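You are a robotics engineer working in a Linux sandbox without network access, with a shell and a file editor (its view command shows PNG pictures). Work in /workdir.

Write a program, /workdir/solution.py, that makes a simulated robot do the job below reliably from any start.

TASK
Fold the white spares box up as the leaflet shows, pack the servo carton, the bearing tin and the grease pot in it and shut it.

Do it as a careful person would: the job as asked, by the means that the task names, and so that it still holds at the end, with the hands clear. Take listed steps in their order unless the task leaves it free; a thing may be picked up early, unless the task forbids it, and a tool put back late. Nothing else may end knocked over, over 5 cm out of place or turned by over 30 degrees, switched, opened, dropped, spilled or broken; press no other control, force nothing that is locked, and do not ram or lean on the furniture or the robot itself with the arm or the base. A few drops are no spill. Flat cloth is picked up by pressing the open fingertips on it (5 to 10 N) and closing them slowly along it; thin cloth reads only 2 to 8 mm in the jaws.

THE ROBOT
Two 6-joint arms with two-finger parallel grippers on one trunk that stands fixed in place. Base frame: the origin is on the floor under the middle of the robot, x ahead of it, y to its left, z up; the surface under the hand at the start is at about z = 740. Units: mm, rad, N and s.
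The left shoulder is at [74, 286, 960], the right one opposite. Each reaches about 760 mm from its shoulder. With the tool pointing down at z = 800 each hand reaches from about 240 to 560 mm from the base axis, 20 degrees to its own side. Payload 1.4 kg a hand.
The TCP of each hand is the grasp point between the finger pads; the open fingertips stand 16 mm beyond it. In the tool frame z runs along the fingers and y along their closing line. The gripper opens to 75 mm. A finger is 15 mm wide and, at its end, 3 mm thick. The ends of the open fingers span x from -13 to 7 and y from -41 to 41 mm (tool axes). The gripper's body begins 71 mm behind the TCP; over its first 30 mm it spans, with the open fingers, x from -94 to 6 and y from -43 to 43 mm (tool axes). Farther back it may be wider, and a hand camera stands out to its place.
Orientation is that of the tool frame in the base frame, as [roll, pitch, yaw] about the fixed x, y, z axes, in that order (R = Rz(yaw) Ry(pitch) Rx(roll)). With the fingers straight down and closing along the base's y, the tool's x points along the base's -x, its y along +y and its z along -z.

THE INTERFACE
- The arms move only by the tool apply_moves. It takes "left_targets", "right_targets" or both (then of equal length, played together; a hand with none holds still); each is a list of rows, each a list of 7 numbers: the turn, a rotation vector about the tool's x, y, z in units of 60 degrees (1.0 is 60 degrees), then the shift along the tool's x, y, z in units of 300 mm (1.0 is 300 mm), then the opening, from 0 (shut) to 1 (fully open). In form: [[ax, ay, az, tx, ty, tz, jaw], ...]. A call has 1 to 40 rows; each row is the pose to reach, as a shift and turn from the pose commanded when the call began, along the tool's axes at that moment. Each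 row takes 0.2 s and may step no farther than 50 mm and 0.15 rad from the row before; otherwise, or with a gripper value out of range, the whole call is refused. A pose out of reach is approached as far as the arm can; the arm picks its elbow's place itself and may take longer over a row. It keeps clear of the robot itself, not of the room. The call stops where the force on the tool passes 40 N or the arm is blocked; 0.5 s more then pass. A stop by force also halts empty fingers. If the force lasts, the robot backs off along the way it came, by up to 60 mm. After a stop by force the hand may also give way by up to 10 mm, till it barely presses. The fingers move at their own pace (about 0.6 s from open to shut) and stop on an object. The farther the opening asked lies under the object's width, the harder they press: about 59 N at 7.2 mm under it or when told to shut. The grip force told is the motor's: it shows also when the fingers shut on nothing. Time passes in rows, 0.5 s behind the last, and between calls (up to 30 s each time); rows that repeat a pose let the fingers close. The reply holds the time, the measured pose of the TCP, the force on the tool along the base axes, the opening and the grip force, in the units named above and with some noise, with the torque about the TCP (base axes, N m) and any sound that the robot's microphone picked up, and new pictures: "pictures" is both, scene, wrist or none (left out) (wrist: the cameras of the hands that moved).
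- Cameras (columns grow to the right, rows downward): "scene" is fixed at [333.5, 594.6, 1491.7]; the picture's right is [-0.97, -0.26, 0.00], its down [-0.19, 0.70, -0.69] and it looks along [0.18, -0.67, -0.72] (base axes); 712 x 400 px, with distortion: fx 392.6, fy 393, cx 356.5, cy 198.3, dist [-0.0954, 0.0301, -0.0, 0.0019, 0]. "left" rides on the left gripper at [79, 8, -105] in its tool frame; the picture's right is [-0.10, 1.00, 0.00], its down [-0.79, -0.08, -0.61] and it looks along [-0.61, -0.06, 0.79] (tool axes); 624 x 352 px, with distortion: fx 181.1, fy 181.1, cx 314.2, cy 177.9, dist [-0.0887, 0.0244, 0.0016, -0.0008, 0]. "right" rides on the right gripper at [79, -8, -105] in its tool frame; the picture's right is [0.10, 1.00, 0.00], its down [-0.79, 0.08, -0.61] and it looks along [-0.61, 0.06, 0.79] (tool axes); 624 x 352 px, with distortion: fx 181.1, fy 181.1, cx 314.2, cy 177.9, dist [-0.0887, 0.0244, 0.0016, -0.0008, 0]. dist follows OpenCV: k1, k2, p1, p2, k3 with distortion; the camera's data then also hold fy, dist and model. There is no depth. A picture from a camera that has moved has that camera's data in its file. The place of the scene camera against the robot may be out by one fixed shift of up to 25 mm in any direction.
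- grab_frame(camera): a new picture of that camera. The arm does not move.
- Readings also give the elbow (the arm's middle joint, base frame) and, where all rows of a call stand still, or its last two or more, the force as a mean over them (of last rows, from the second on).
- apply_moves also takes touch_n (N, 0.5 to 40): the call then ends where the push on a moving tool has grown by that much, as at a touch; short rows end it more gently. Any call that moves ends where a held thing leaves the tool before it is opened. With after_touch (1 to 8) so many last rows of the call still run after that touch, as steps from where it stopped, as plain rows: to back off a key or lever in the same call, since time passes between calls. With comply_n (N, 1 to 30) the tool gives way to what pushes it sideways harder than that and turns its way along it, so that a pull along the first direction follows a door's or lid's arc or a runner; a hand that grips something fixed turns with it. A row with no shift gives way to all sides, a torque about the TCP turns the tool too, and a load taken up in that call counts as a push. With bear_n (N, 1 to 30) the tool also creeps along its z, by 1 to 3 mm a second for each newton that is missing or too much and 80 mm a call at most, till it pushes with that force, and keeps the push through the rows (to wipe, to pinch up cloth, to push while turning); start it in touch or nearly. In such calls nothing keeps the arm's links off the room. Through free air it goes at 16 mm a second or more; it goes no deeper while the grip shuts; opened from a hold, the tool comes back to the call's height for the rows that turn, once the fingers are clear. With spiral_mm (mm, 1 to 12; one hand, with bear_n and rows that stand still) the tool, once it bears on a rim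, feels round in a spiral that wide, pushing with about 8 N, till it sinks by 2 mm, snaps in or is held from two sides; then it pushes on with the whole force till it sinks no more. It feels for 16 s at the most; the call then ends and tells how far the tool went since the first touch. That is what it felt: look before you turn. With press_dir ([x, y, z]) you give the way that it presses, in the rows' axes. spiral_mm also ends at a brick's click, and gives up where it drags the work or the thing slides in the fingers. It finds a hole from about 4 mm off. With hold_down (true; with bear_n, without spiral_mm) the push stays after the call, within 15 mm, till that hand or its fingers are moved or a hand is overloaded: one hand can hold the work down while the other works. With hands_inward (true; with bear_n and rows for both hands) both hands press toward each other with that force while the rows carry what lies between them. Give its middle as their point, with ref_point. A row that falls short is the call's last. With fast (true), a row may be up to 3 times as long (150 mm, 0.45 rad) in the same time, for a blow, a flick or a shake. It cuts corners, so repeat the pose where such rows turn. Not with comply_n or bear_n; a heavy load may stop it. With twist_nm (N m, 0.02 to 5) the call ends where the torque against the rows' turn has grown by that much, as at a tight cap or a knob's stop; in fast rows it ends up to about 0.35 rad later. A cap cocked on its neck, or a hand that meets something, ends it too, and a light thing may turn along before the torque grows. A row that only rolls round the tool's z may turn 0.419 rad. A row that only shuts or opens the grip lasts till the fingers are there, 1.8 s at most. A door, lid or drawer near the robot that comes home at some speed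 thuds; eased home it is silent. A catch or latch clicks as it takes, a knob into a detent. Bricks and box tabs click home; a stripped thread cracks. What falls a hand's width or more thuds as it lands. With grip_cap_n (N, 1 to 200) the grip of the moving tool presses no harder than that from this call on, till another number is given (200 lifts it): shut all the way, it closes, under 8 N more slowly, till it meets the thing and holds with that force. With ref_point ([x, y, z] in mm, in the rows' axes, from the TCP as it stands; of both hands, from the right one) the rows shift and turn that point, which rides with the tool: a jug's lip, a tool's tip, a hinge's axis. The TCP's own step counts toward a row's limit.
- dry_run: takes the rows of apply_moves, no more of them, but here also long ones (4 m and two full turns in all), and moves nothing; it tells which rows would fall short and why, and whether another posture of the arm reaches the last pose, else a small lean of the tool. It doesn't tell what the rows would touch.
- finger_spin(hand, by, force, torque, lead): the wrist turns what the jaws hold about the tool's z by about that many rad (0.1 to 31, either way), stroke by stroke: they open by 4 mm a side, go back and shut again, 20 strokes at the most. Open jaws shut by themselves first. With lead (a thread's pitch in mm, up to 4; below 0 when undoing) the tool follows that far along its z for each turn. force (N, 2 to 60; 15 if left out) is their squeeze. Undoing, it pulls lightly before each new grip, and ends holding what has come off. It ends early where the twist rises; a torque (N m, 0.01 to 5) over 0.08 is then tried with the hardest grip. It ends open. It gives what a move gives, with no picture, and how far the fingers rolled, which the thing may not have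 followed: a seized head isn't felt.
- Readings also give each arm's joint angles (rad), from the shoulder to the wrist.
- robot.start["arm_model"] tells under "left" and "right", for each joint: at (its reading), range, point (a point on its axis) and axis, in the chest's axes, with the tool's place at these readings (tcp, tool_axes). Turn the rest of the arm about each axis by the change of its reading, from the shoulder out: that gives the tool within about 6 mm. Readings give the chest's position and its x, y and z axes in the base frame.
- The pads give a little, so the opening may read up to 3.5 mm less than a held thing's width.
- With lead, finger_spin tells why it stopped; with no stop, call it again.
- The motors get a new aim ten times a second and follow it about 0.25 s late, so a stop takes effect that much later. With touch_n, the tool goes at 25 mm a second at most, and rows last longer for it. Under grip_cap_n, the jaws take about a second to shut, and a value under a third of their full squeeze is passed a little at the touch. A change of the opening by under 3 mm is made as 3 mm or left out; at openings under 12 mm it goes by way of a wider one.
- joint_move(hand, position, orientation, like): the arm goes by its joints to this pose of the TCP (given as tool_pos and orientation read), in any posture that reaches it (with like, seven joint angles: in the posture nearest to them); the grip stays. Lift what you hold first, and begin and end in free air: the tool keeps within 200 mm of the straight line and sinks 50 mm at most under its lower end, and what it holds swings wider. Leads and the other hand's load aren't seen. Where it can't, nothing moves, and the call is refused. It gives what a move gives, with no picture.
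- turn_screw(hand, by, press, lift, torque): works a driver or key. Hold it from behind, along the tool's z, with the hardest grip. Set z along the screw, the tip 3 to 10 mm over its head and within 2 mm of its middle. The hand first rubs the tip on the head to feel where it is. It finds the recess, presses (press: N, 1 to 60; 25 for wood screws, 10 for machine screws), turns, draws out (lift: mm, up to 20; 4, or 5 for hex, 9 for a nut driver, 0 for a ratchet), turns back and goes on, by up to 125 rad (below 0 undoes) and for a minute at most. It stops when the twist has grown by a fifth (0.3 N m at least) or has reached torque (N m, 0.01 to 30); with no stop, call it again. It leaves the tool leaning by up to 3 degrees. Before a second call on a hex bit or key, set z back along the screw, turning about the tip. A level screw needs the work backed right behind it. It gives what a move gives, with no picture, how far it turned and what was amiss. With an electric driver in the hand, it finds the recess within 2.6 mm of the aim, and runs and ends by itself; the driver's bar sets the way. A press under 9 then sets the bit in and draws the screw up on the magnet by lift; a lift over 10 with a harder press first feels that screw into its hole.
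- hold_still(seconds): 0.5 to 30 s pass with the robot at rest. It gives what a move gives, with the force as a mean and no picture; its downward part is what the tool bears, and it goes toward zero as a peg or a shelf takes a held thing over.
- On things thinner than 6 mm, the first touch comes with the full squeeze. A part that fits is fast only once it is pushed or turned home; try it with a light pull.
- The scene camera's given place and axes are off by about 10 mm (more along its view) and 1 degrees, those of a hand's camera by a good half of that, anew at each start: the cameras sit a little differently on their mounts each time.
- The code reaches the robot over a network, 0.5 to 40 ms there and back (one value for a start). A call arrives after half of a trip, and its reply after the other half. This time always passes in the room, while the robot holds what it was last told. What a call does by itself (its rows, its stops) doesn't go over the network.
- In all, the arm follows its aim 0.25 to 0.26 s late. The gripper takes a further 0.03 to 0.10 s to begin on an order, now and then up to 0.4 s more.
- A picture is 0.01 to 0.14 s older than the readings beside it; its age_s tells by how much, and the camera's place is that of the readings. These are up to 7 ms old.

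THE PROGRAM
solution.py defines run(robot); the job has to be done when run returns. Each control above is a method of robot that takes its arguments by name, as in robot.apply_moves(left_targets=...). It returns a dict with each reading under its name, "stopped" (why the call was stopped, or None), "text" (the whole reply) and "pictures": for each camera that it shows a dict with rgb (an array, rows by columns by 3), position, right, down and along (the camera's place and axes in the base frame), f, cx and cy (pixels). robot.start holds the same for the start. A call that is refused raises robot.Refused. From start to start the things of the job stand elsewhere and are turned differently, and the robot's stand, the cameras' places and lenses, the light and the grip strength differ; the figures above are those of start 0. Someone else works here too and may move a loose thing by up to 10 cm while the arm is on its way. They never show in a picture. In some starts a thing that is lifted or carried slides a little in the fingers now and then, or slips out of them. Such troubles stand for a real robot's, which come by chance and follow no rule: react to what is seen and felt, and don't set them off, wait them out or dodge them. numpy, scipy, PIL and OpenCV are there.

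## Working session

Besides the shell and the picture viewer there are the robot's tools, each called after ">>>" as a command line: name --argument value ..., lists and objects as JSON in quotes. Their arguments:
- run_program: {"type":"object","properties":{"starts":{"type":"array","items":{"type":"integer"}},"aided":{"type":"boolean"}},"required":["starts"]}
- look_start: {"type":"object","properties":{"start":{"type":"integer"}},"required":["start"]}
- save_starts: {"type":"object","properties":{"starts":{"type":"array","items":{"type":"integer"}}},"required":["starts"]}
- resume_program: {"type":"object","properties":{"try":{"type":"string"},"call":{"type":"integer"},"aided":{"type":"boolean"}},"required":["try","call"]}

Start 0 reads:
clock: 0.0
left_tool_pos: [269.0, 44.4, 980.8]
left_orientation: [-3.128, 0.002, 3.138]
left_force: [0.1, -0.1, 0.1]
left_torque: [0.03, -0.04, 0.02]
left_opening: 74.9
left_grip_force: 0.0
left_joint angles: [0.787, 0.328, 0.0, 1.438, 1.365, 1.562, 0.782]
left_elbow: [134.0, 226.0, 1210.0]
right_tool_pos: [296.8, -256.6, 979.2]
right_orientation: [3.133, -0.009, -3.141]
right_force: [1.3, -0.4, 0.0]
right_torque: [-0.01, 0.04, -0.01]
right_opening: 74.9
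right_grip_force: 0.1
right_joint angles: [0.147, 0.052, 0.0, 1.777, 1.319, 1.56, 0.147]
right_elbow: [93.0, -295.0, 1224.1]
chest position: [-0.1, -0.2, 960.3]
chest axes: [[1.0, 0.0, 0.0], [0.0, 1.0, 0.0], [0.0, 0.0, 1.0]]
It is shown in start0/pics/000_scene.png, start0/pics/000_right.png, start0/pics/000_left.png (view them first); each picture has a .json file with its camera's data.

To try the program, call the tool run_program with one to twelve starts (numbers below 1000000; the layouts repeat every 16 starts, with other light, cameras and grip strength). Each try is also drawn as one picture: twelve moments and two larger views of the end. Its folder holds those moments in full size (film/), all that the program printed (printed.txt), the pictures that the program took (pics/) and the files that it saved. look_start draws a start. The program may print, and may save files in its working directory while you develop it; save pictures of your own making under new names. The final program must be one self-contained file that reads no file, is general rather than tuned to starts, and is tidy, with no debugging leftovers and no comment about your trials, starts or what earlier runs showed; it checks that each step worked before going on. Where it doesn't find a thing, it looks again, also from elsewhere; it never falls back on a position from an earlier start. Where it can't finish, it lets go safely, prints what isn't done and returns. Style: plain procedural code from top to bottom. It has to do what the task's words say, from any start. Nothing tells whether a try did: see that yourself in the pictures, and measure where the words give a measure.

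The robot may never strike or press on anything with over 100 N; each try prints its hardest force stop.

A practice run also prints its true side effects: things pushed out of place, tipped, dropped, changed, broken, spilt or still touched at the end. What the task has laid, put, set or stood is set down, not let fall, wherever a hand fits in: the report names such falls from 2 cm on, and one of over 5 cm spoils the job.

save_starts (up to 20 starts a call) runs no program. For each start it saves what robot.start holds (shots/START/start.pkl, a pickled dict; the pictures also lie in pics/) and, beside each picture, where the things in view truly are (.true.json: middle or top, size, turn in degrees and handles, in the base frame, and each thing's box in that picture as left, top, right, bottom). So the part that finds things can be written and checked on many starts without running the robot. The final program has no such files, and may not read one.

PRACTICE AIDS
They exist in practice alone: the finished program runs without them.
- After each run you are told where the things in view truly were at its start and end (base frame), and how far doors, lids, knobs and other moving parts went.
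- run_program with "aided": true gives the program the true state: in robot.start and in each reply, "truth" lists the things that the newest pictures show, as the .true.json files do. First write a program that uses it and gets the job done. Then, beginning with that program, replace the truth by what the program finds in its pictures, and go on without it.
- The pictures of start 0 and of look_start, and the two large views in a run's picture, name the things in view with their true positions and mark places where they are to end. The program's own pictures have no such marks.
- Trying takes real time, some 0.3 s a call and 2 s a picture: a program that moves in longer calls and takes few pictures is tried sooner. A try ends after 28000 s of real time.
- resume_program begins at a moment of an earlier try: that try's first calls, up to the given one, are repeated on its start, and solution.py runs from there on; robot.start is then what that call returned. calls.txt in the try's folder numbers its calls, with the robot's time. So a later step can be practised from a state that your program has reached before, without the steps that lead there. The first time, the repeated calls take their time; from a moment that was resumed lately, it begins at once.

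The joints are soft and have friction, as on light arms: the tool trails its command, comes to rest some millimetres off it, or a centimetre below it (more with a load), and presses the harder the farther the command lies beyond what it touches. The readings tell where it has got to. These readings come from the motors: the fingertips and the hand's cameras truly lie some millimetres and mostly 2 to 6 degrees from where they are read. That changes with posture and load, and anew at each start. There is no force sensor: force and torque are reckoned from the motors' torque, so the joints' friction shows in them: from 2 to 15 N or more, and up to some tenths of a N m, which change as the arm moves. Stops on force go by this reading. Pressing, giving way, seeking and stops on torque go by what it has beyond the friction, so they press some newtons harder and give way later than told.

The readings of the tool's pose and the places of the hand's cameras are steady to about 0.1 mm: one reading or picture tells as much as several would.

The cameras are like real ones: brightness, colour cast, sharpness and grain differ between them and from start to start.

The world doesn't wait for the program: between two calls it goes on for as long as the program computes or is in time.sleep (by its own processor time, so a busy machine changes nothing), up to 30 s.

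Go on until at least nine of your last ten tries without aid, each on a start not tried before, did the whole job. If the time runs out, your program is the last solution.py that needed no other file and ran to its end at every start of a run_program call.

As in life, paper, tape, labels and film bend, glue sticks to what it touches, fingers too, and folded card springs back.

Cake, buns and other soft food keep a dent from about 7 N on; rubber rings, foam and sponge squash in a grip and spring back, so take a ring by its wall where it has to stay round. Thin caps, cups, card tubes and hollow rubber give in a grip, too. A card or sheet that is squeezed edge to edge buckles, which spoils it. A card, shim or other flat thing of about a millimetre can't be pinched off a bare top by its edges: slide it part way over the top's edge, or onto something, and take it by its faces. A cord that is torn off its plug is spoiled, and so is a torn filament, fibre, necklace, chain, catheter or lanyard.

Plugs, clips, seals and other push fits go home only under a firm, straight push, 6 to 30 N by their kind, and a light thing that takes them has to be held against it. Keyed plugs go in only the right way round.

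```bash
cd /workdir; ls -laR . | head -60; cat start0/pics/*.json; nproc; free -g; python3 -V; pip list 2>/dev/null
```

```text
.:
total 16
drwxr-xr-x  4 agent agent 4096 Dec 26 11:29 .
drwxr-xr-x 22 root  root  4096 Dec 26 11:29 ..
drwxr-xr-x  2 agent agent 4096 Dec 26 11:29 pics
drwxr-xr-x  3 agent agent 4096 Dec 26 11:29 start0

./pics:
total 8
drwxr-xr-x 2 agent agent 4096 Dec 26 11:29 .
drwxr-xr-x 4 agent agent 4096 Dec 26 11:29 ..

./start0:
total 12
drwxr-xr-x 3 agent agent 4096 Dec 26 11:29 .
drwxr-xr-x 4 agent agent 4096 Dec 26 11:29 ..
drwxr-xr-x 2 agent agent 4096 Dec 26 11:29 pics

./start0/pics:
total 1056
drwxr-xr-x 2 agent agent   4096 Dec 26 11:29 .
drwxr-xr-x 3 agent agent   4096 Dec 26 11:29 ..
-rw-r--r-- 1 agent agent    272 Jan  1  1970 000_left.json
-rw-r--r-- 1 agent agent 345256 Jan  1  1970 000_left.png
-rw-r--r-- 1 agent agent    276 Jan  1  1970 000_right.json
-rw-r--r-- 1 agent agent 283601 Jan  1  1970 000_right.png
-rw-r--r-- 1 agent agent    273 Jan  1  1970 000_scene.json
-rw-r--r-- 1 agent agent 425831 Jan  1  1970 000_scene.png
{"position": [189.9, 54.6, 1085.3], "right": [0.1028, 0.9946, -0.0134], "down": [0.786, -0.073, 0.614], "along": [0.6097, -0.0736, -0.7892], "f": 181.1, "cx": 314.2, "cy": 177.9, "fy": 181.1, "dist": [-0.0887, 0.0244, 0.0016, -0.0008, 0], "model": "radial", "age_s": 0.03}{"position": [218.2, -265.3, 1084.4], "right": [-0.0965, 0.9953, 0.0099], "down": [0.7927, 0.0709, 0.6054], "along": [0.6018, 0.0662, -0.7958], "f": 181.1, "cx": 314.2, "cy": 177.9, "fy": 181.1, "dist": [-0.0887, 0.0244, 0.0016, -0.0008, 0], "model": "radial", "age_s": 0.047}{"position": [333.5, 594.6, 1491.7], "right": [-0.9658, -0.2591, 0.0], "down": [-0.1869, 0.6965, -0.6928], "along": [0.1795, -0.6691, -0.7212], "f": 392.6, "cx": 356.5, "cy":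 198.3, "fy": 393.0, "dist": [-0.0954, 0.0301, -0.0, 0.0019, 0], "model": "radial", "age_s": 0.094}2
               total        used        free      shared  buff/cache   available
Mem:               3           0           3           0           0           3
Swap:              0           0           0
Python 3.13.15
```

View /workdir/start0/pics/000_scene.png

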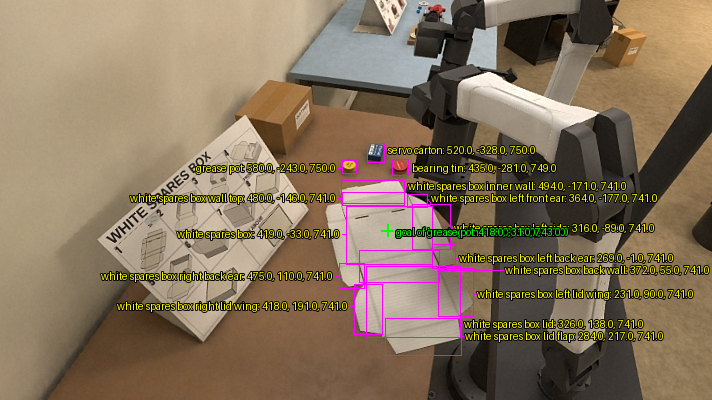

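View /workdir/start0/pics/000_right.png

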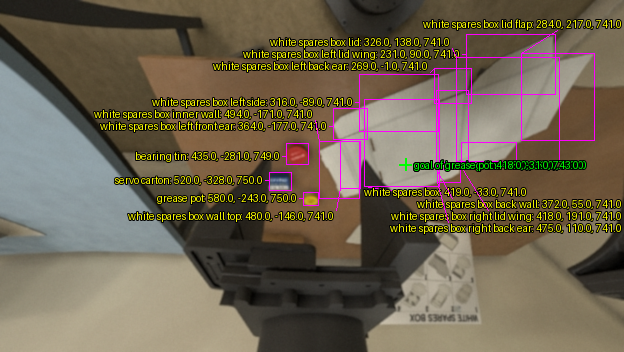

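View /workdir/start0/pics/000_left.png

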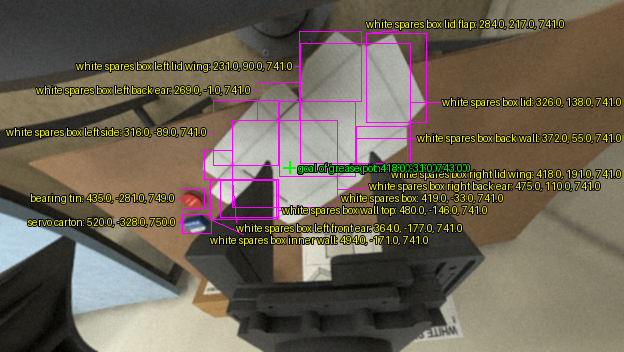

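>>> save_starts --starts '[0,1,2,3,4,5,6,7,8,9,10,11,12,13,14,15]'

```text
shots/0: start.pkl, pics/000_scene.true.json, pics/000_right.true.json, pics/000_left.true.json
shots/1: start.pkl, pics/000_scene.true.json, pics/000_right.true.json, pics/000_left.true.json
shots/2: start.pkl, pics/000_scene.true.json, pics/000_right.true.json, pics/000_left.true.json
shots/3: start.pkl, pics/000_scene.true.json, pics/000_right.true.json, pics/000_left.true.json
shots/4: start.pkl, pics/000_scene.true.json, pics/000_right.true.json, pics/000_left.true.json
shots/5: start.pkl, pics/000_scene.true.json, pics/000_right.true.json, pics/000_left.true.json
shots/6: start.pkl, pics/000_scene.true.json, pics/000_right.true.json, pics/000_left.true.json
shots/7: start.pkl, pics/000_scene.true.json, pics/000_right.true.json, pics/000_left.true.json
shots/8: start.pkl, pics/000_scene.true.json, pics/000_right.true.json, pics/000_left.true.json
shots/9: start.pkl, pics/000_scene.true.json, pics/000_right.true.json, pics/000_left.true.json
shots/10: start.pkl, pics/000_scene.true.json, pics/000_right.true.json, pics/000_left.true.json
shots/11: start.pkl, pics/000_scene.true.json, pics/000_right.true.json, pics/000_left.true.json
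shots/12: start.pkl, pics/000_scene.true.json, pics/000_right.true.json, pics/000_left.true.json
shots/13: start.pkl, pics/000_scene.true.json, pics/000_right.true.json, pics/000_left.true.json
shots/14: start.pkl, pics/000_scene.true.json, pics/000_right.true.json, pics/000_left.true.json
shots/15: start.pkl, pics/000_scene.true.json, pics/000_right.true.json, pics/000_left.true.json
```

```bash
cd /workdir; ls -R shots/0; cat shots/0/pics/000_scene.true.json | python3 -m json.tool --compact; python3 -c "
import pickle
d=pickle.load(open('shots/0/start.pkl','rb'))
for k,v in d.items():
    if k=='pictures':
        for c,p in v.items(): print(c,{a:(b if a!='rgb' else b.shape) for a,b in p.items()})
    else: print(k,v)
"; python3 -c "import numpy,scipy,cv2,PIL;print(numpy.__version__,scipy.__version__,cv2.__version__,PIL.__version__)"; python3 -c "import matplotlib" ; python3 -c "import mujoco"
```

```text
shots/0:
pics
start.pkl

shots/0/pics:
000_left.json
000_left.png
000_left.true.json
000_right.json
000_right.png
000_right.true.json
000_scene.json
000_scene.png
000_scene.true.json
{"time_s":0.0,"things":[{"name":"white spares box","centre":[419.0,-33.0,741.0],"size":[183.0,148.0,3.0],"yaw":28.0,"tilt":0,"foot_top_z":[740.0,743.0],"box":[346,206,432,264]},{"name":"servo carton","centre":[520.0,-328.0,750.0],"size":[56.0,42.0,21.0],"yaw":93.0,"tilt":0,"foot_top_z":[740.0,761.0],"box":[367,143,384,162]},{"name":"white spares box inside","top":[418.0,-31.0,743.0],"size":[156.0,111.0],"yaw":28.0},{"name":"bearing tin","centre":[435.0,-281.0,749.0],"size":[48.0,48.0,19.0],"yaw":-64.0,"tilt":0,"foot_top_z":[740.0,759.0],"box":[392,159,408,175]},{"name":"grease pot","centre":[580.0,-243.0,750.0],"size":[39.0,39.0,20.0],"yaw":-107.0,"tilt":0,"foot_top_z":[740.0,760.0],"box":[342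,160,356,173]},{"name":"white spares box left back ear","centre":[269.0,-1.0,741.0],"handles":[[267.0,23.0,741.0]],"moves":"turns","axis":[0.88,0.48,0.0],"pivot":[282.0,-27.0,741.0],"now":0.0,"shut_open":[90.0,0.0],"box":[432,244,455,268]},{"name":"white spares box left lid wing","centre":[231.0,90.0,741.0],"handles":[[212.0,93.0,741.0]],"moves":"turns","axis":[-0.48,0.88,0.0],"pivot":[250.0,96.0,741.0],"now":0.0,"shut_open":[90.0,0.0],"box":[438,268,473,316]},{"name":"white spares box back wall","centre":[372.0,55.0,741.0],"moves":"turns","axis":[0.88,0.48,0.0],"pivot":[384.0,32.0,741.0],"now":-0.0,"shut_open":[90.0,0.0],"box":[359,250,439,282]},{"name":"white spares box lid","centre":[326.0,138.0,741.0],"moves":"turns","axis":[0.88,0.48,0.0],"pivot":[359.0,77.0,741.0],"now":-0.0,"shut_open":[90.0,0.0],"box":[366,266,460,337]},{"name":"white spares box left front ear","centre":[364.0,-177.0,741.0],"handles":[[384.0,-192.0,741.0]],"moves":"turns","axis":[-0.88,-0.48,0.0],"pivot":[349.0,-151.0,741.0],"now":-0.0,"shut_open":[90.0,0.0],"box":[407,194,427,207]},{"name":"white spares box left side","centre":[316.0,-89.0,741.0],"moves":"turns","axis":[-0.48,0.88,0.0],"pivot":[339.0,-77.0,741.0],"now":0.0,"shut_open":[90.0,0.0],"box":[412,204,450,249]},{"name":"white spares box lid flap","centre":[284.0,217.0,741.0],"handles":[[277.0,229.0,741.0]],"moves":"turns","axis":[0.88,0.48,0.0],"pivot":[294.0,198.0,741.0],"now":0.0,"shut_open":[90.0,0.0],"box":[385,318,461,355]},{"name":"white spares box right lid wing","centre":[418.0,191.0,741.0],"handles":[[426.0,209.0,741.0]],"moves":"turns","axis":[0.48,-0.88,0.0],"pivot":[403.0,179.0,741.0],"now":0.0,"shut_open":[90.0,0.0],"box":[354,284,382,334]},{"name":"white spares box right back ear","centre":[475.0,110.0,741.0],"handles":[[460.0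,127.0,741.0]],"moves":"turns","axis":[0.88,0.48,0.0],"pivot":[489.0,85.0,741.0],"now":0.0,"shut_open":[90.0,0.0],"box":[339,263,364,288]},{"name":"white spares box wall top","centre":[480.0,-146.0,741.0],"moves":"turns","axis":[-0.88,-0.48,0.0],"pivot":[479.0,-143.0,741.0],"now":-0.0,"shut_open":[90.0,0.0],"box":[342,192,404,205]},{"name":"white spares box inner wall","centre":[494.0,-171.0,741.0],"handles":[[502.0,-186.0,741.0]],"moves":"turns","axis":[-0.88,-0.48,0.0],"pivot":[482.0,-149.0,741.0],"now":-0.0,"shut_open":[90.0,0.0],"box":[341,180,404,203]}]}
stopped None
text clock: 0.0
left_tool_pos: [269.0, 44.4, 980.8]
left_orientation: [-3.128, 0.002, 3.138]
left_force: [0.1, -0.1, 0.1]
left_torque: [0.03, -0.04, 0.02]
left_opening: 74.9
left_grip_force: 0.0
left_joint angles: [0.787, 0.328, 0.0, 1.438, 1.365, 1.562, 0.782]
left_elbow: [134.0, 226.0, 1210.0]
right_tool_pos: [296.8, -256.6, 979.2]
right_orientation: [3.133, -0.009, -3.141]
right_force: [1.3, -0.4, 0.0]
right_torque: [-0.01, 0.04, -0.01]
right_opening: 74.9
right_grip_force: 0.1
right_joint angles: [0.147, 0.052, 0.0, 1.777, 1.319, 1.56, 0.147]
right_elbow: [93.0, -295.0, 1224.1]
chest position: [-0.1, -0.2, 960.3]
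chest axes: [[1.0, 0.0, 0.0], [0.0, 1.0, 0.0], [0.0, 0.0, 1.0]]
clock 0.0
left_tool_pos [269.0, 44.4, 980.8]
left_orientation [-3.128, 0.002, 3.138]
left_force [0.1, -0.1, 0.1]
left_torque [0.03, -0.04, 0.02]
left_opening 74.9
left_grip_force 0.0
left_joint angles [0.787, 0.328, 0.0, 1.438, 1.365, 1.562, 0.782]
left_elbow [134.0, 226.0, 1210.0]
right_tool_pos [296.8, -256.6, 979.2]
right_orientation [3.133, -0.009, -3.141]
right_force [1.3, -0.4, 0.0]
right_torque [-0.01, 0.04, -0.01]
right_opening 74.9
right_grip_force 0.1
right_joint angles [0.147, 0.052, 0.0, 1.777, 1.319, 1.56, 0.147]
right_elbow [93.0, -295.0, 1224.1]
chest position [-0.1, -0.2, 960.3]
chest axes [[1.0, 0.0, 0.0], [0.0, 1.0, 0.0], [0.0, 0.0, 1.0]]
scene {'position': array([ 333.5,  594.6, 1491.7]), 'right': array([-0.9658, -0.2591,  0.    ]), 'down': array([-0.1869,  0.6965, -0.6928]), 'along': array([ 0.1795, -0.6691, -0.7212]), 'f': 392.6, 'cx': 356.5, 'cy': 198.3, 'fy': 393.0, 'dist': array([-0.0954,  0.0301, -0.    ,  0.0019,  0.    ]), 'model': 'radial', 'age_s': 0.094, 'rgb': (400, 712, 3)}
right {'position': array([ 218.2, -265.3, 1084.4]), 'right': array([-0.0965,  0.9953,  0.0099]), 'down': array([0.7927, 0.0709, 0.6054]), 'along': array([ 0.6018,  0.0662, -0.7958]), 'f': 181.1, 'cx': 314.2, 'cy': 177.9, 'fy': 181.1, 'dist': array([-0.0887,  0.0244,  0.0016, -0.0008,  0.    ]), 'model': 'radial', 'age_s': 0.047, 'rgb': (352, 624, 3)}
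left {'position': array([ 189.9,   54.6, 1085.3]), 'right': array([ 0.1028,  0.9946, -0.0134]), 'down': array([ 0.786, -0.073,  0.614]), 'along': array([ 0.6097, -0.0736, -0.7892]), 'f': 181.1, 'cx': 314.2, 'cy': 177.9, 'fy': 181.1, 'dist': array([-0.0887,  0.0244,  0.0016, -0.0008,  0.    ]), 'model': 'radial', 'age_s': 0.03, 'rgb': (352, 624, 3)}
arm_model {'left': {'at': [0.78697, 0.32795, 0.0, 1.43867, 1.36415, 1.56207, 0.78261], 'range': [[-2.58309, 3.01942], [-1.53589, 2.05949], [0.0, 0.0], [0.03491, 3.05433], [-1.53589, 1.53589], [0.03491, 3.10669], [-2.05949, 2.05949]], 'point': [[60.0, 300.0, -40.9], [74.1, 285.8, 0.0], [74.1, 285.8, 0.0], [134.1, 225.6, 249.9], [312.1, 47.1, 261.1], [340.5, 18.6, 187.5], [312.7, 46.1, 151.8]], 'axis': [[0.0, 0.0, -1.0], [0.7082, 0.706, 0.0], [0.0, 0.0, 0.0], [0.7082, 0.706, 0.0], [0.7082, 0.706, 0.0], [0.706, -0.7081, 0.0107], [-0.0013, 0.0138, 0.9999]], 'slides': [False, False, False, False, False, False, False], 'tcp': [268.9, 44.5, 20.8], 'tool_axes': [[-1.0, 0.0044, -0.0014], [0.0044, 0.9999, -0.0138], [0.0013, -0.0138, -0.9999]]}, 'right': {'at': [0.14696, 0.05166, 0.0, 1.77762, 1.31982, 1.56085, 0.14696], 'range': [[-2.58309, 3.01942], [-1.53589, 2.05949], [0.0, 0.0], [0.03491, 3.05433], [-1.53589, 1.53589], [0.03491, 3.10669], [-2.05949, 2.05949]], 'point': [[60.0, -300.0, -40.9], [79.8, -297.0, 0.0], [79.8, -297.0, 0.0], [93.3, -295.0, 263.6], [342.8, -258.1, 259.0], [381.3, -252.4, 184.7], [341.9, -257.9, 149.7]], 'axis': [[0.0, 0.0, 1.0], [-0.1465, 0.9892, 0.0], [0.0, 0.0, 0.0], [-0.1465, 0.9892, 0.0], [-0.1465, 0.9892, 0.0], [-0.9892, -0.1465, 0.0075], [-0.0089, 0.0087, -0.9999]], 'slides': [False, False, False, False, False, False, False], 'tcp': [296.7, -256.8, 19.1], 'tool_axes': [[-1.0, -0.0001, 0.0089], [-0.0001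, 1.0, 0.0087], [-0.0089, 0.0087, -0.9999]]}}
2.3.5 1.16.1 4.12.0 12.3.0Traceback (most recent call last):
  File "<string>", line 1, in <module>
    import matplotlib
ModuleNotFoundError: No module named 'matplotlib'
```

```bash
cd /workdir; python3 -c "import mujoco; print(mujoco.__version__)"; python3 - <<'E'
from PIL import Image
import numpy as np
ims=[Image.open(f'shots/{i}/pics/000_scene.png') for i in range(16)]
for k in range(4):
    W=Image.new('RGB',(712*2,800))
    for j in range(4):
        W.paste(ims[4*k+j],((j%2)*712,(j//2)*400))
    W.save(f'pics/m{k}.png')
im=ims[0].crop((80,100,330,360)).resize((1250,1300),Image.LANCZOS); im.save('pics/leaf0.png')
im=ims[0].crop((310,130,500,370)).resize((950,1200),Image.LANCZOS); im.save('pics/blank0.png')
E
```

```text
3.10.0
```

View /workdir/pics/leaf0.png

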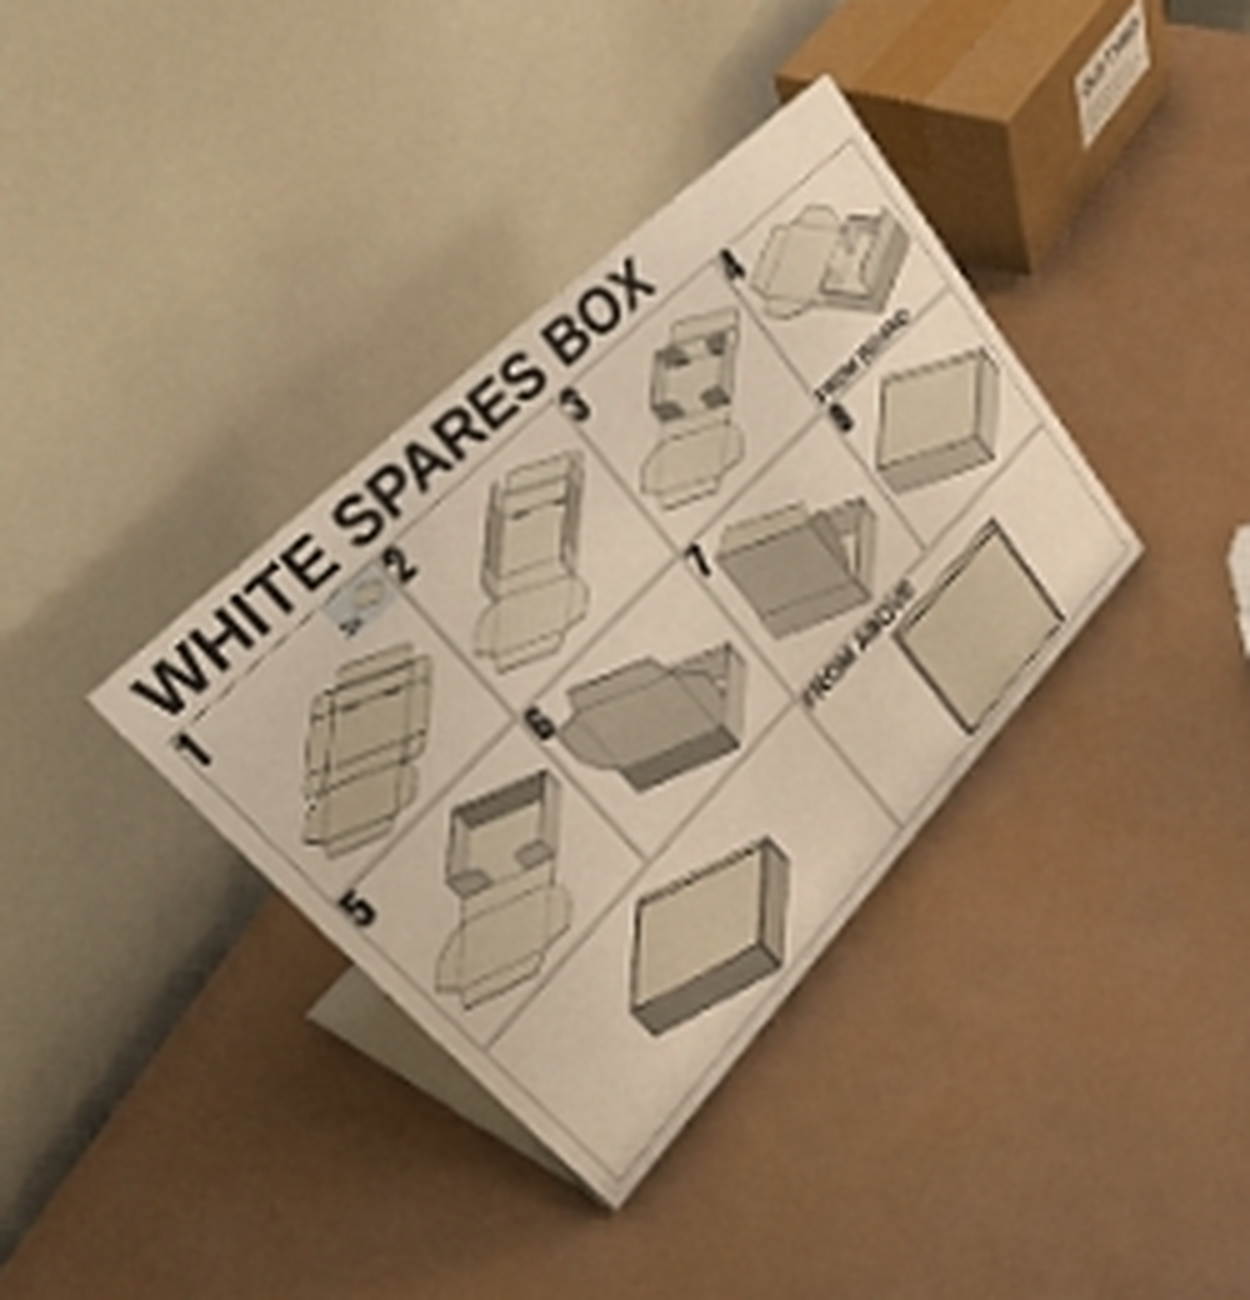

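View /workdir/pics/blank0.png

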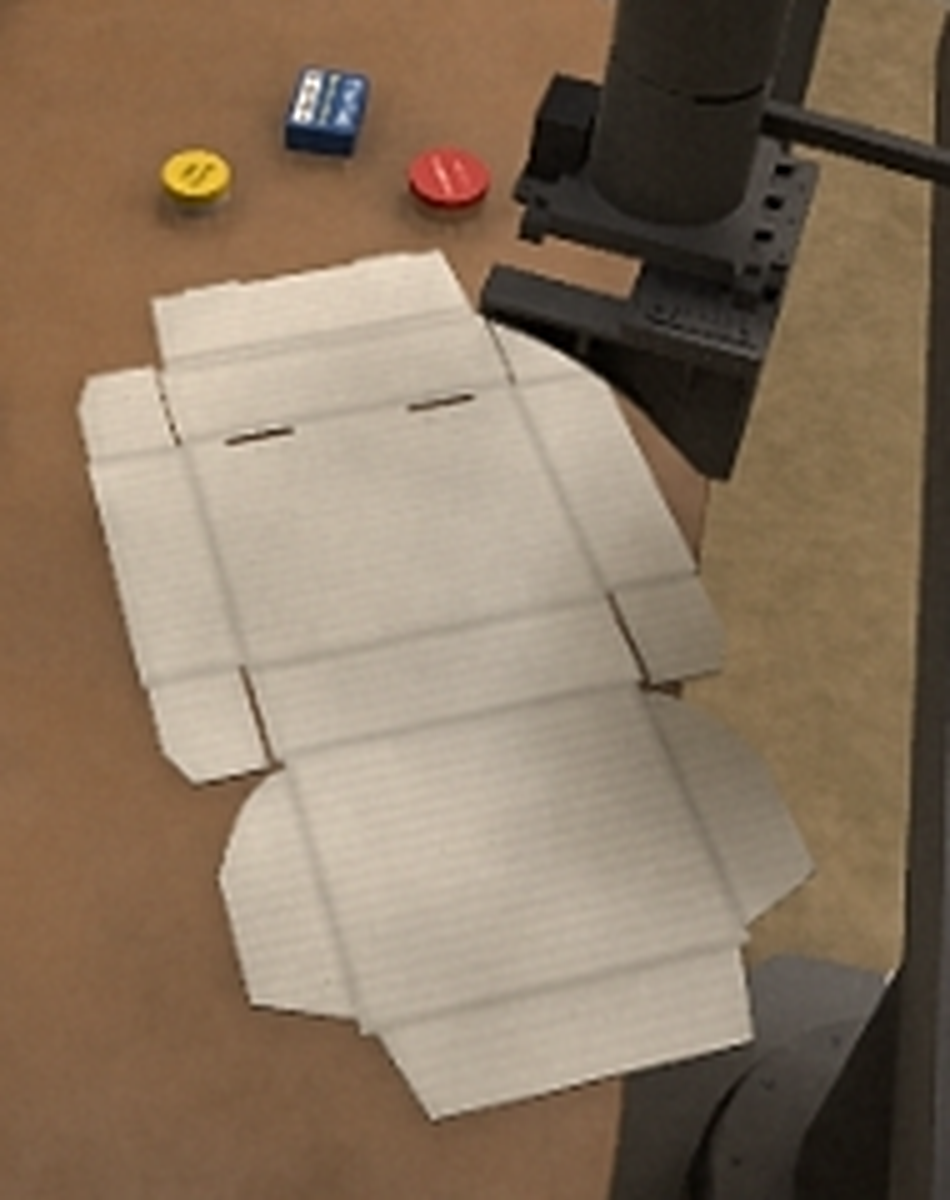

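View /workdir/pics/m0.png

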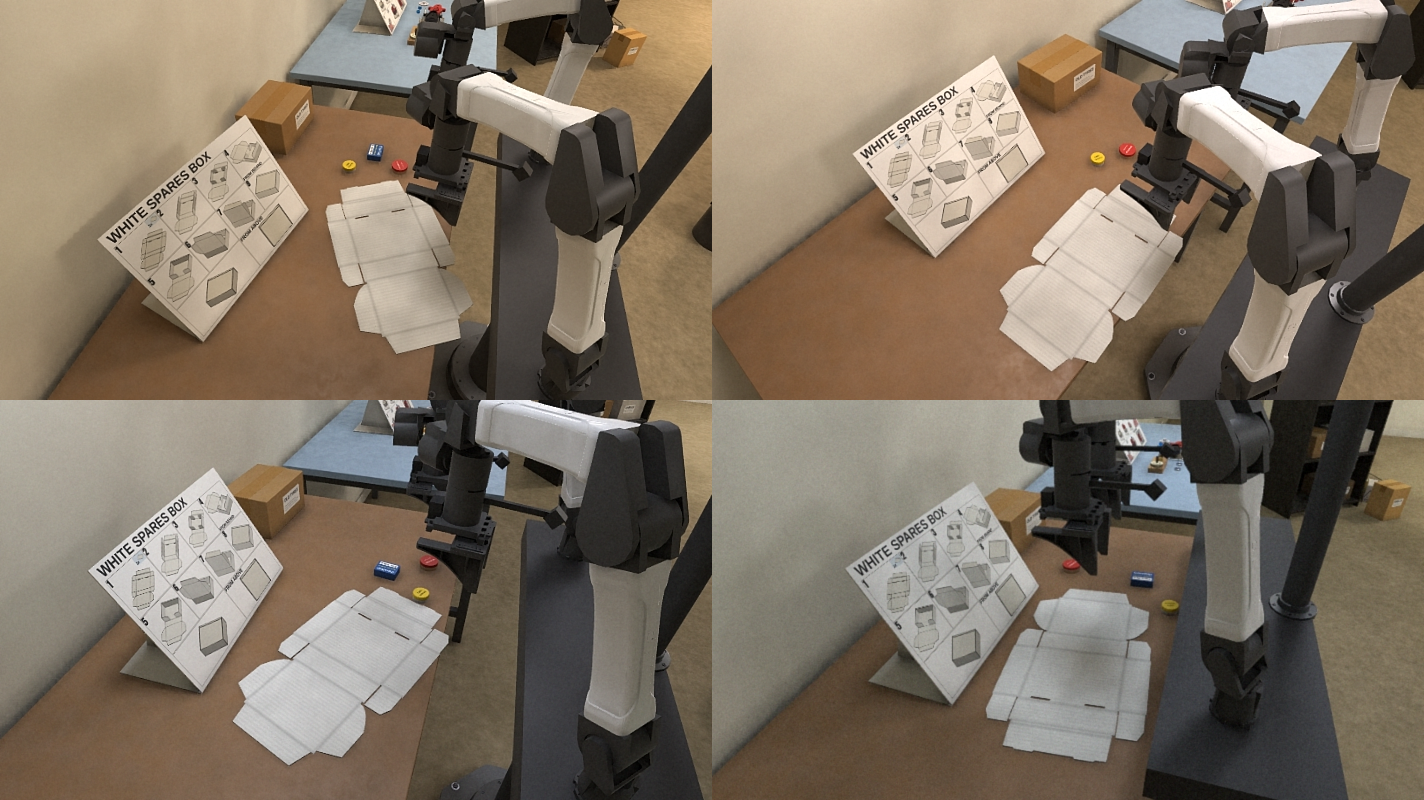

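View /workdir/pics/m1.png

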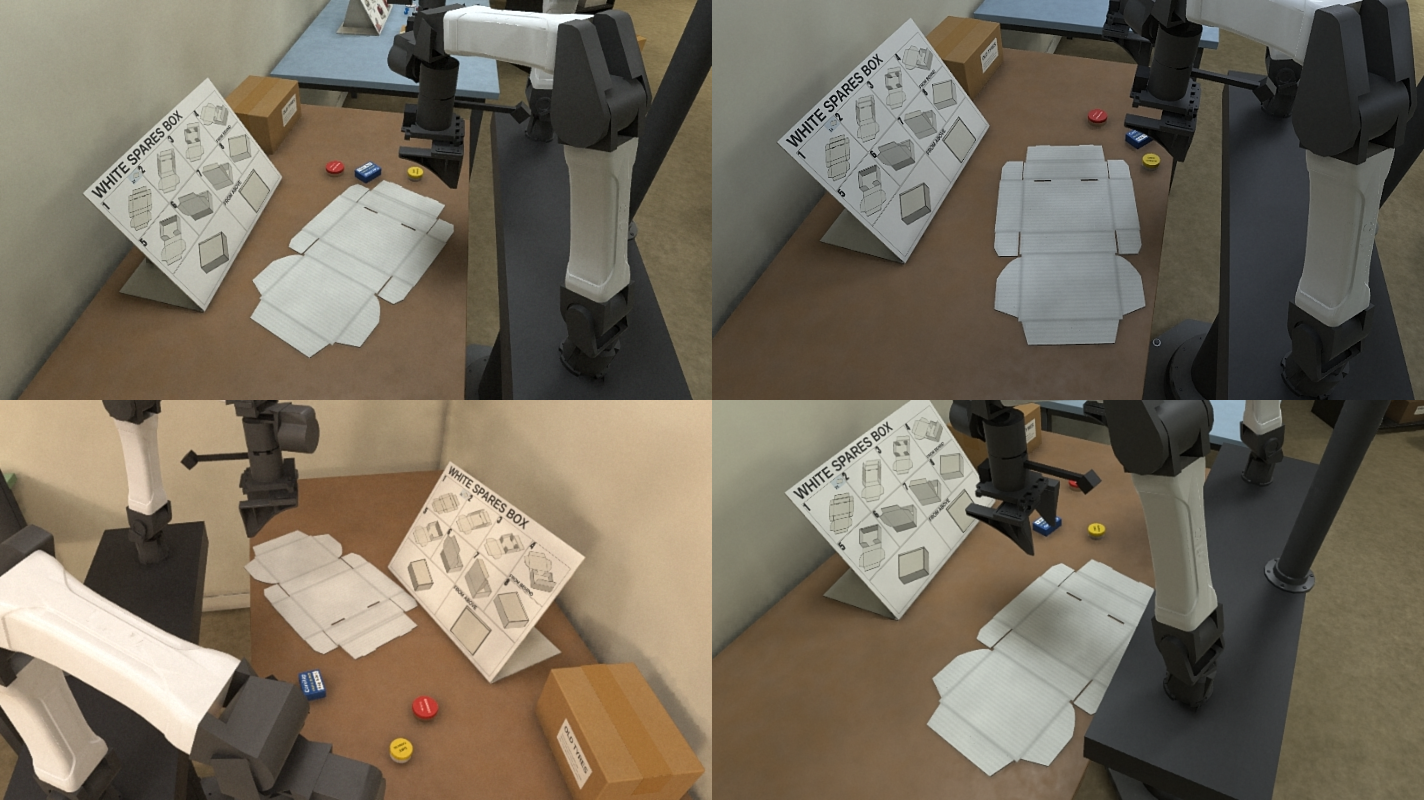

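View /workdir/pics/m2.png

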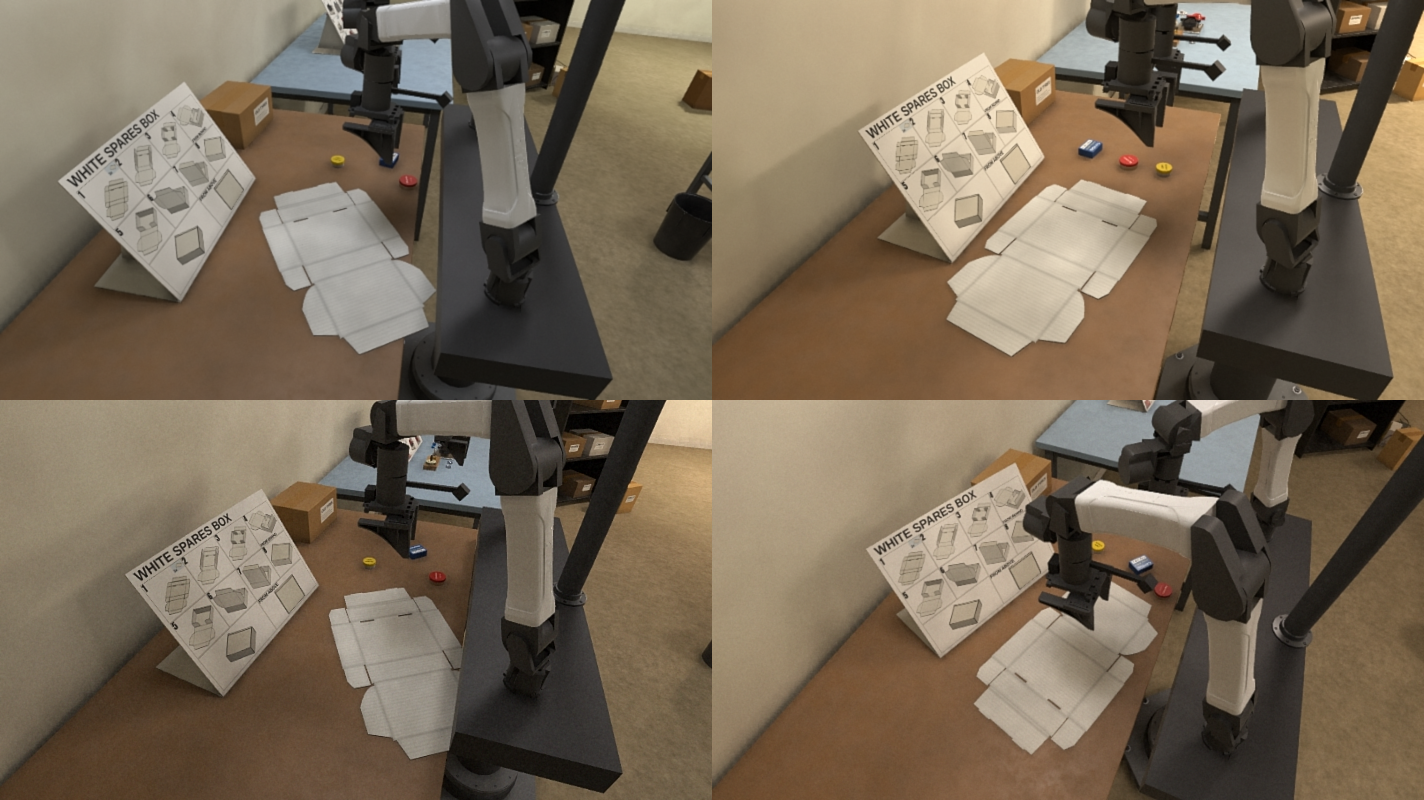

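View /workdir/pics/m3.png

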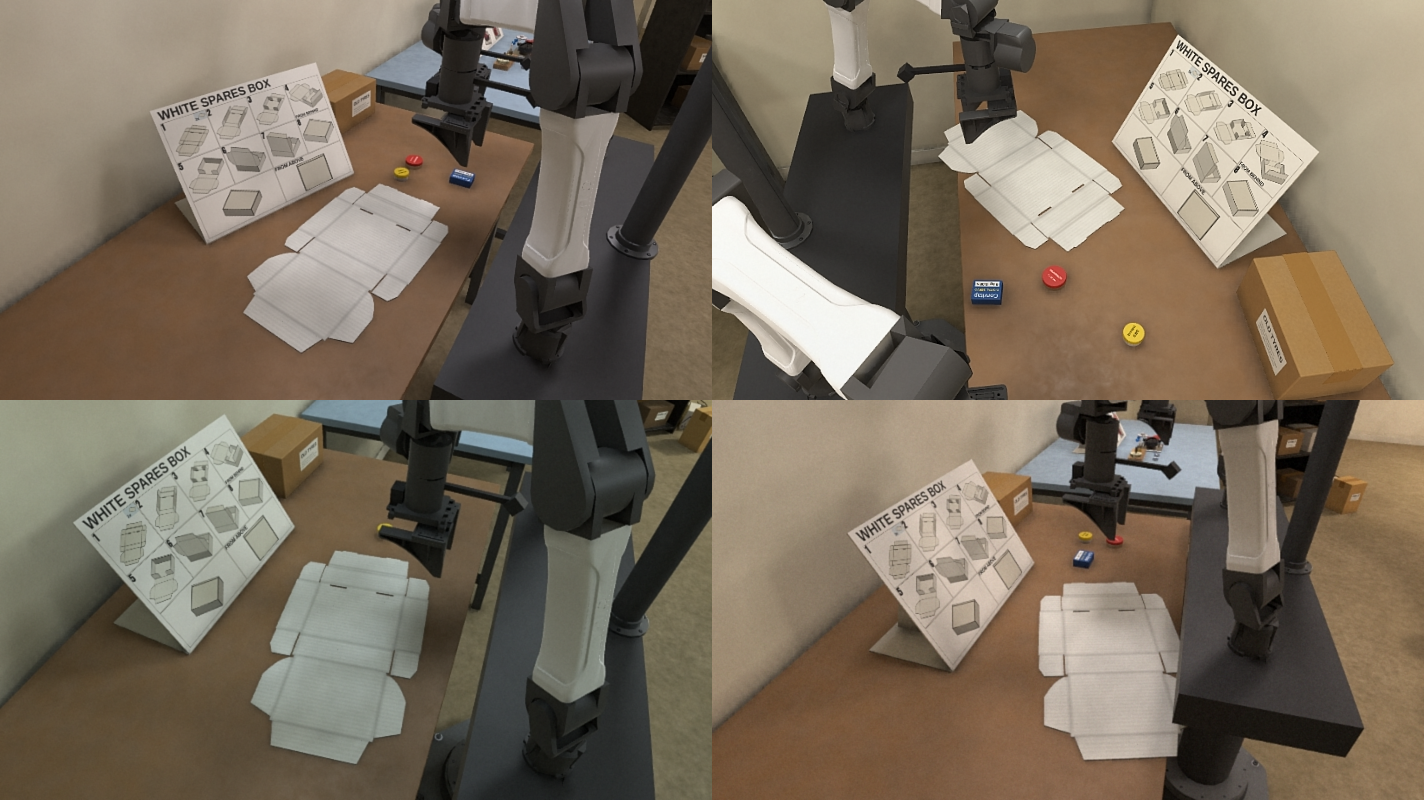

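```bash
cd /workdir; python3 - <<'E'
import json,pickle,numpy as np
for i in range(16):
    th={}
    for c in ['scene','left','right']:
        for t in json.load(open(f'shots/{i}/pics/000_{c}.true.json'))['things']: th[t['name']]=t
    d=pickle.load(open(f'shots/{i}/start.pkl','rb'))
    b=th['white spares box']
    print(i,b['centre'],b['size'],b['yaw'],th['white spares box inside']['size'],'|',[(n[:5],th[n]['centre'],th[n]['size'],th[n]['yaw']) for n in ['servo carton','bearing tin','grease pot'] if n in th])
    print('    ',d['left_tool_pos'],d['right_tool_pos'],d['pictures']['scene']['position'],d['chest position'], d['pictures']['left']['f'], len(th))
E
```

```text
0 [419.0, -33.0, 741.0] [183.0, 148.0, 3.0] 28.0 [156.0, 111.0] | [('servo', [520.0, -328.0, 750.0], [56.0, 42.0, 21.0], 93.0), ('beari', [435.0, -281.0, 749.0], [48.0, 48.0, 19.0], -64.0), ('greas', [580.0, -243.0, 750.0], [39.0, 39.0, 20.0], -107.0)]
     [269.0, 44.4, 980.8] [296.8, -256.6, 979.2] [ 333.5  594.6 1491.7] [-0.1, -0.2, 960.3] 181.1 16
1 [431.0, 132.0, 741.0] [183.0, 148.0, 3.0] 1.0 [156.0, 111.0] | [('servo', [405.0, -156.0, 750.0], [56.0, 42.0, 21.0], 145.0), ('beari', [570.0, -155.0, 749.0], [48.0, 48.0, 19.0], 97.0), ('greas', [615.0, -75.0, 750.0], [39.0, 39.0, 20.0], -112.0)]
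     [311.0, 116.4, 980.1] [312.9, -116.8, 975.3] [ 194.4  596.1 1556.7] [-0.0, 0.2, 959.9] 181.1 16
2 [468.0, 12.0, 741.0] [183.0, 148.0, 3.0] -21.0 [156.0, 111.0] | [('servo', [484.0, -246.0, 750.0], [56.0, 42.0, 21.0], -7.0), ('beari', [387.0, -313.0, 749.0], [48.0, 48.0, 19.0], 52.0), ('greas', [383.0, -173.0, 750.0], [39.0, 39.0, 20.0], -117.0)]
     [268.2, 45.4, 1005.1] [347.0, -241.2, 951.0] [ 288.4  666.2 1404.9] [0.0, -0.1, 960.0] 181.1 16
3 [337.0, 188.0, 741.0] [183.0, 148.0, 3.0] -174.0 [156.0, 111.0] | [('servo', [273.0, -190.0, 750.0], [56.0, 42.0, 21.0], -175.0), ('beari', [467.0, -204.0, 749.0], [48.0, 48.0, 19.0], 70.0), ('greas', [190.0, -85.0, 750.0], [39.0, 39.0, 20.0], 11.0)]
     [299.7, 145.9, 994.3] [317.1, -101.9, 978.8] [ 156.6  776.7 1318.2] [-0.0, -0.1, 959.9] 181.1 16
4 [416.0, 1.0, 741.0] [183.0, 148.0, 3.0] -23.0 [156.0, 111.0] | [('servo', [466.0, -213.0, 750.0], [56.0, 42.0, 21.0], 54.0), ('beari', [552.0, -212.0, 749.0], [48.0, 48.0, 19.0], 73.0), ('greas', [347.0, -228.0, 750.0], [39.0, 39.0, 20.0], -85.0)]
     [271.6, 37.5, 978.8] [307.2, -288.3, 1009.0] [ 315.9  664.6 1412.7] [-0.1, 0.1, 960.0] 181.1 16
5 [463.0, -22.0, 741.0] [183.0, 148.0, 3.0] 15.0 [156.0, 111.0] | [('servo', [343.0, -262.0, 750.0], [56.0, 42.0, 21.0], -127.0), ('beari', [455.0, -310.0, 749.0], [48.0, 48.0, 19.0], 76.0), ('greas', [309.0, -180.0, 750.0], [39.0, 39.0, 20.0], -172.0)]
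     [272.0, 11.2, 978.9] [353.2, -288.6, 951.3] [ 331.3  584.7 1430.3] [0.1, 0.1, 960.0] 181.1 16
6 [469.0, 227.0, 741.0] [183.0, 148.0, 3.0] 27.0 [156.0, 111.0] | [('servo', [378.0, -34.0, 750.0], [56.0, 42.0, 21.0], 97.0), ('beari', [579.0, -124.0, 749.0], [48.0, 48.0, 19.0], -90.0), ('greas', [514.0, -204.0, 750.0], [39.0, 39.0, 20.0], -162.0)]
     [295.8, 156.8, 1019.1] [279.8, -440.2, 950.6] [ 343.6 -676.9 1497.1] [-0.0, 0.0, 959.8] 181.1 16
7 [290.0, 185.0, 741.0] [183.0, 148.0, 3.0] -12.0 [156.0, 111.0] | [('servo', [476.0, -71.0, 750.0], [56.0, 42.0, 21.0], 76.0), ('beari', [482.0, -259.0, 749.0], [48.0, 48.0, 19.0], 123.0), ('greas', [361.0, -94.0, 750.0], [39.0, 39.0, 20.0], -64.0)]
     [350.7, 182.2, 952.5] [268.6, -67.9, 1015.7] [  51.3  723.1 1433.9] [-0.2, -0.0, 960.1] 181.1 16
8 [400.0, 97.0, 741.0] [183.0, 148.0, 3.0] 35.0 [156.0, 111.0] | [('servo', [304.0, -236.0, 750.0], [56.0, 42.0, 21.0], -103.0), ('beari', [241.0, -132.0, 749.0], [48.0, 48.0, 19.0], -80.0), ('greas', [447.0, -189.0, 750.0], [39.0, 39.0, 20.0], 170.0)]
     [274.1, 30.6, 953.7] [305.3, -251.1, 974.8] [ 243.5  759.2 1352. ] [-0.0, 0.0, 960.0] 181.1 16
9 [446.0, 177.0, 741.0] [183.0, 148.0, 3.0] -11.0 [156.0, 111.0] | [('servo', [516.0, -150.0, 750.0], [56.0, 42.0, 21.0], 79.0), ('beari', [404.0, -118.0, 749.0], [48.0, 48.0, 19.0], -38.0), ('greas', [314.0, -112.0, 750.0], [39.0, 39.0, 20.0], -77.0)]
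     [305.4, 132.5, 990.6] [313.1, -118.8, 952.3] [ 188.2  867.7 1371.5] [-0.1, 0.0, 960.1] 181.1 16
10 [320.0, 136.0, 741.0] [183.0, 148.0, 3.0] 31.0 [156.0, 111.0] | [('servo', [342.0, -252.0, 750.0], [56.0, 42.0, 21.0], -135.0), ('beari', [257.0, -127.0, 749.0], [48.0, 48.0, 19.0], -80.0), ('greas', [465.0, -140.0, 750.0], [39.0, 39.0, 20.0], -166.0)]
     [314.2, 109.2, 987.6] [254.5, -474.2, 997.2] [ 219.6  780.5 1359.8] [-0.1, -0.2, 960.0] 181.1 16
11 [417.0, 243.0, 741.0] [183.0, 148.0, 3.0] 165.0 [156.0, 111.0] | [('servo', [337.0, -155.0, 750.0], [56.0, 42.0, 21.0], 55.0), ('beari', [254.0, -87.0, 749.0], [48.0, 48.0, 19.0], 87.0), ('greas', [475.0, -170.0, 750.0], [39.0, 39.0, 20.0], -22.0)]
     [348.1, 187.1, 952.7] [266.3, -59.8, 973.9] [ 234.5  636.8 1531.3] [0.0, 0.0, 959.7] 181.1 16
12 [438.0, 121.0, 741.0] [183.0, 148.0, 3.0] -4.0 [156.0, 111.0] | [('servo', [333.0, -188.0, 750.0], [56.0, 42.0, 21.0], 3.0), ('beari', [474.0, -195.0, 749.0], [48.0, 48.0, 19.0], 97.0), ('greas', [477.0, -122.0, 750.0], [39.0, 39.0, 20.0], -127.0)]
     [262.0, 74.2, 997.8] [336.4, -205.0, 951.4] [ 108.7  714.5 1360. ] [-0.0, 0.1, 960.0] 181.1 16
13 [455.0, 145.0, 741.0] [183.0, 148.0, 3.0] 32.0 [156.0, 111.0] | [('servo', [309.0, -126.0, 750.0], [56.0, 42.0, 21.0], 170.0), ('beari', [441.0, -116.0, 749.0], [48.0, 48.0, 19.0], -53.0), ('greas', [563.0, -260.0, 750.0], [39.0, 39.0, 20.0], -136.0)]
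     [313.5, 110.6, 973.5] [246.5, -481.5, 984.0] [ 361.  -647.1 1569.1] [-0.1, -0.2, 959.9] 181.1 16
14 [424.0, 61.0, 741.0] [183.0, 148.0, 3.0] 8.0 [156.0, 111.0] | [('servo', [335.0, -195.0, 750.0], [56.0, 42.0, 21.0], 60.0), ('beari', [350.0, -319.0, 749.0], [48.0, 48.0, 19.0], 143.0), ('greas', [445.0, -208.0, 750.0], [39.0, 39.0, 20.0], 8.0)]
     [268.7, 56.2, 952.0] [323.3, -220.4, 992.5] [ 219.4  650.5 1412.3] [0.1, -0.0, 959.9] 181.1 16
15 [308.0, 181.0, 741.0] [183.0, 148.0, 3.0] 18.0 [156.0, 111.0] | [('servo', [425.0, -84.0, 750.0], [56.0, 42.0, 21.0], 88.0), ('beari', [365.0, -207.0, 749.0], [48.0, 48.0, 19.0], 128.0), ('greas', [451.0, -208.0, 750.0], [39.0, 39.0, 20.0], 78.0)]
     [312.1, 115.9, 952.0] [265.8, -457.8, 992.6] [ 207.9  858.5 1280.1] [-0.1, -0.1, 960.2] 181.1 16
```

```bash
cd /workdir; python3 - <<'E'
import json,pickle,numpy as np
acc={}
for i in range(16):
    th={}
    for c in ['scene','left','right']:
        for t in json.load(open(f'shots/{i}/pics/000_{c}.true.json'))['things']: th[t['name']]=t
    b=th['white spares box']
    c=np.array(b['centre'])
    v=np.array(th['white spares box lid flap']['pivot'])-np.array(th['white spares box inner wall']['pivot'])
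    a=np.arctan2(v[1],v[0])-np.pi/2
    R=np.array([[np.cos(a),np.sin(a),0],[-np.sin(a),np.cos(a),0],[0,0,1]])
    for n,t in th.items():
        if not n.startswith('white'): continue
        for k in ['centre','pivot','top']:
            if k in t: acc.setdefault((n,k),[]).append(R@(np.array(t[k])-c))
        if 'handles' in t: acc.setdefault((n,'h'),[]).append(R@(np.array(t['handles'][0])-c))
for k,v in sorted(acc.items()): print(k,np.round(np.mean(v,0),1),len(v))
E
python3 - <<'E'
import cv2,pickle,numpy as np,json
import os
os.chdir('/workdir')
def proj(p,P):
    R=np.array([p['right'],p['down'],p['along']]); q=(P-p['position'])@R.T
    x=q[...,0]/q[...,2]; y=q[...,1]/q[...,2]; k1,k2,p1,p2,k3=p['dist']; r=x*x+y*y
    g=1+k1*r+k2*r*r
    return np.stack([p['f']*(x*g+2*p1*x*y+p2*(r+2*x*x))+p['cx'],p['fy']*(y*g+p1*(r+2*y*y)+2*p2*x*y)+p['cy']],-1)
out=[]
for i in [5,14]:
    d=pickle.load(open(f'shots/{i}/start.pkl','rb')); p=d['pictures']['scene']
    th={t['name']:t for t in json.load(open(f'shots/{i}/pics/000_scene.true.json'))['things']}
    b=th['white spares box']; a=np.radians(b['yaw'])
    X,Y=np.meshgrid(np.arange(-170,170,.5),np.arange(350,-220,-.5))
    P=np.stack([b['centre'][0]+X*np.cos(a)-Y*np.sin(a),b['centre'][1]+X*np.sin(a)+Y*np.cos(a),743+0*X],-1)
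    uv=proj(p,P).astype(np.float32)
    out.append(cv2.remap(p['rgb'],uv[...,0],uv[...,1],cv2.INTER_CUBIC))
cv2.imwrite('pics/rect.png',np.hstack(out)[...,::-1])
E
```

```text
Traceback (most recent call last):
  File "<stdin>", line 9, in <module>
KeyError: 'white spares box lid flap'
```

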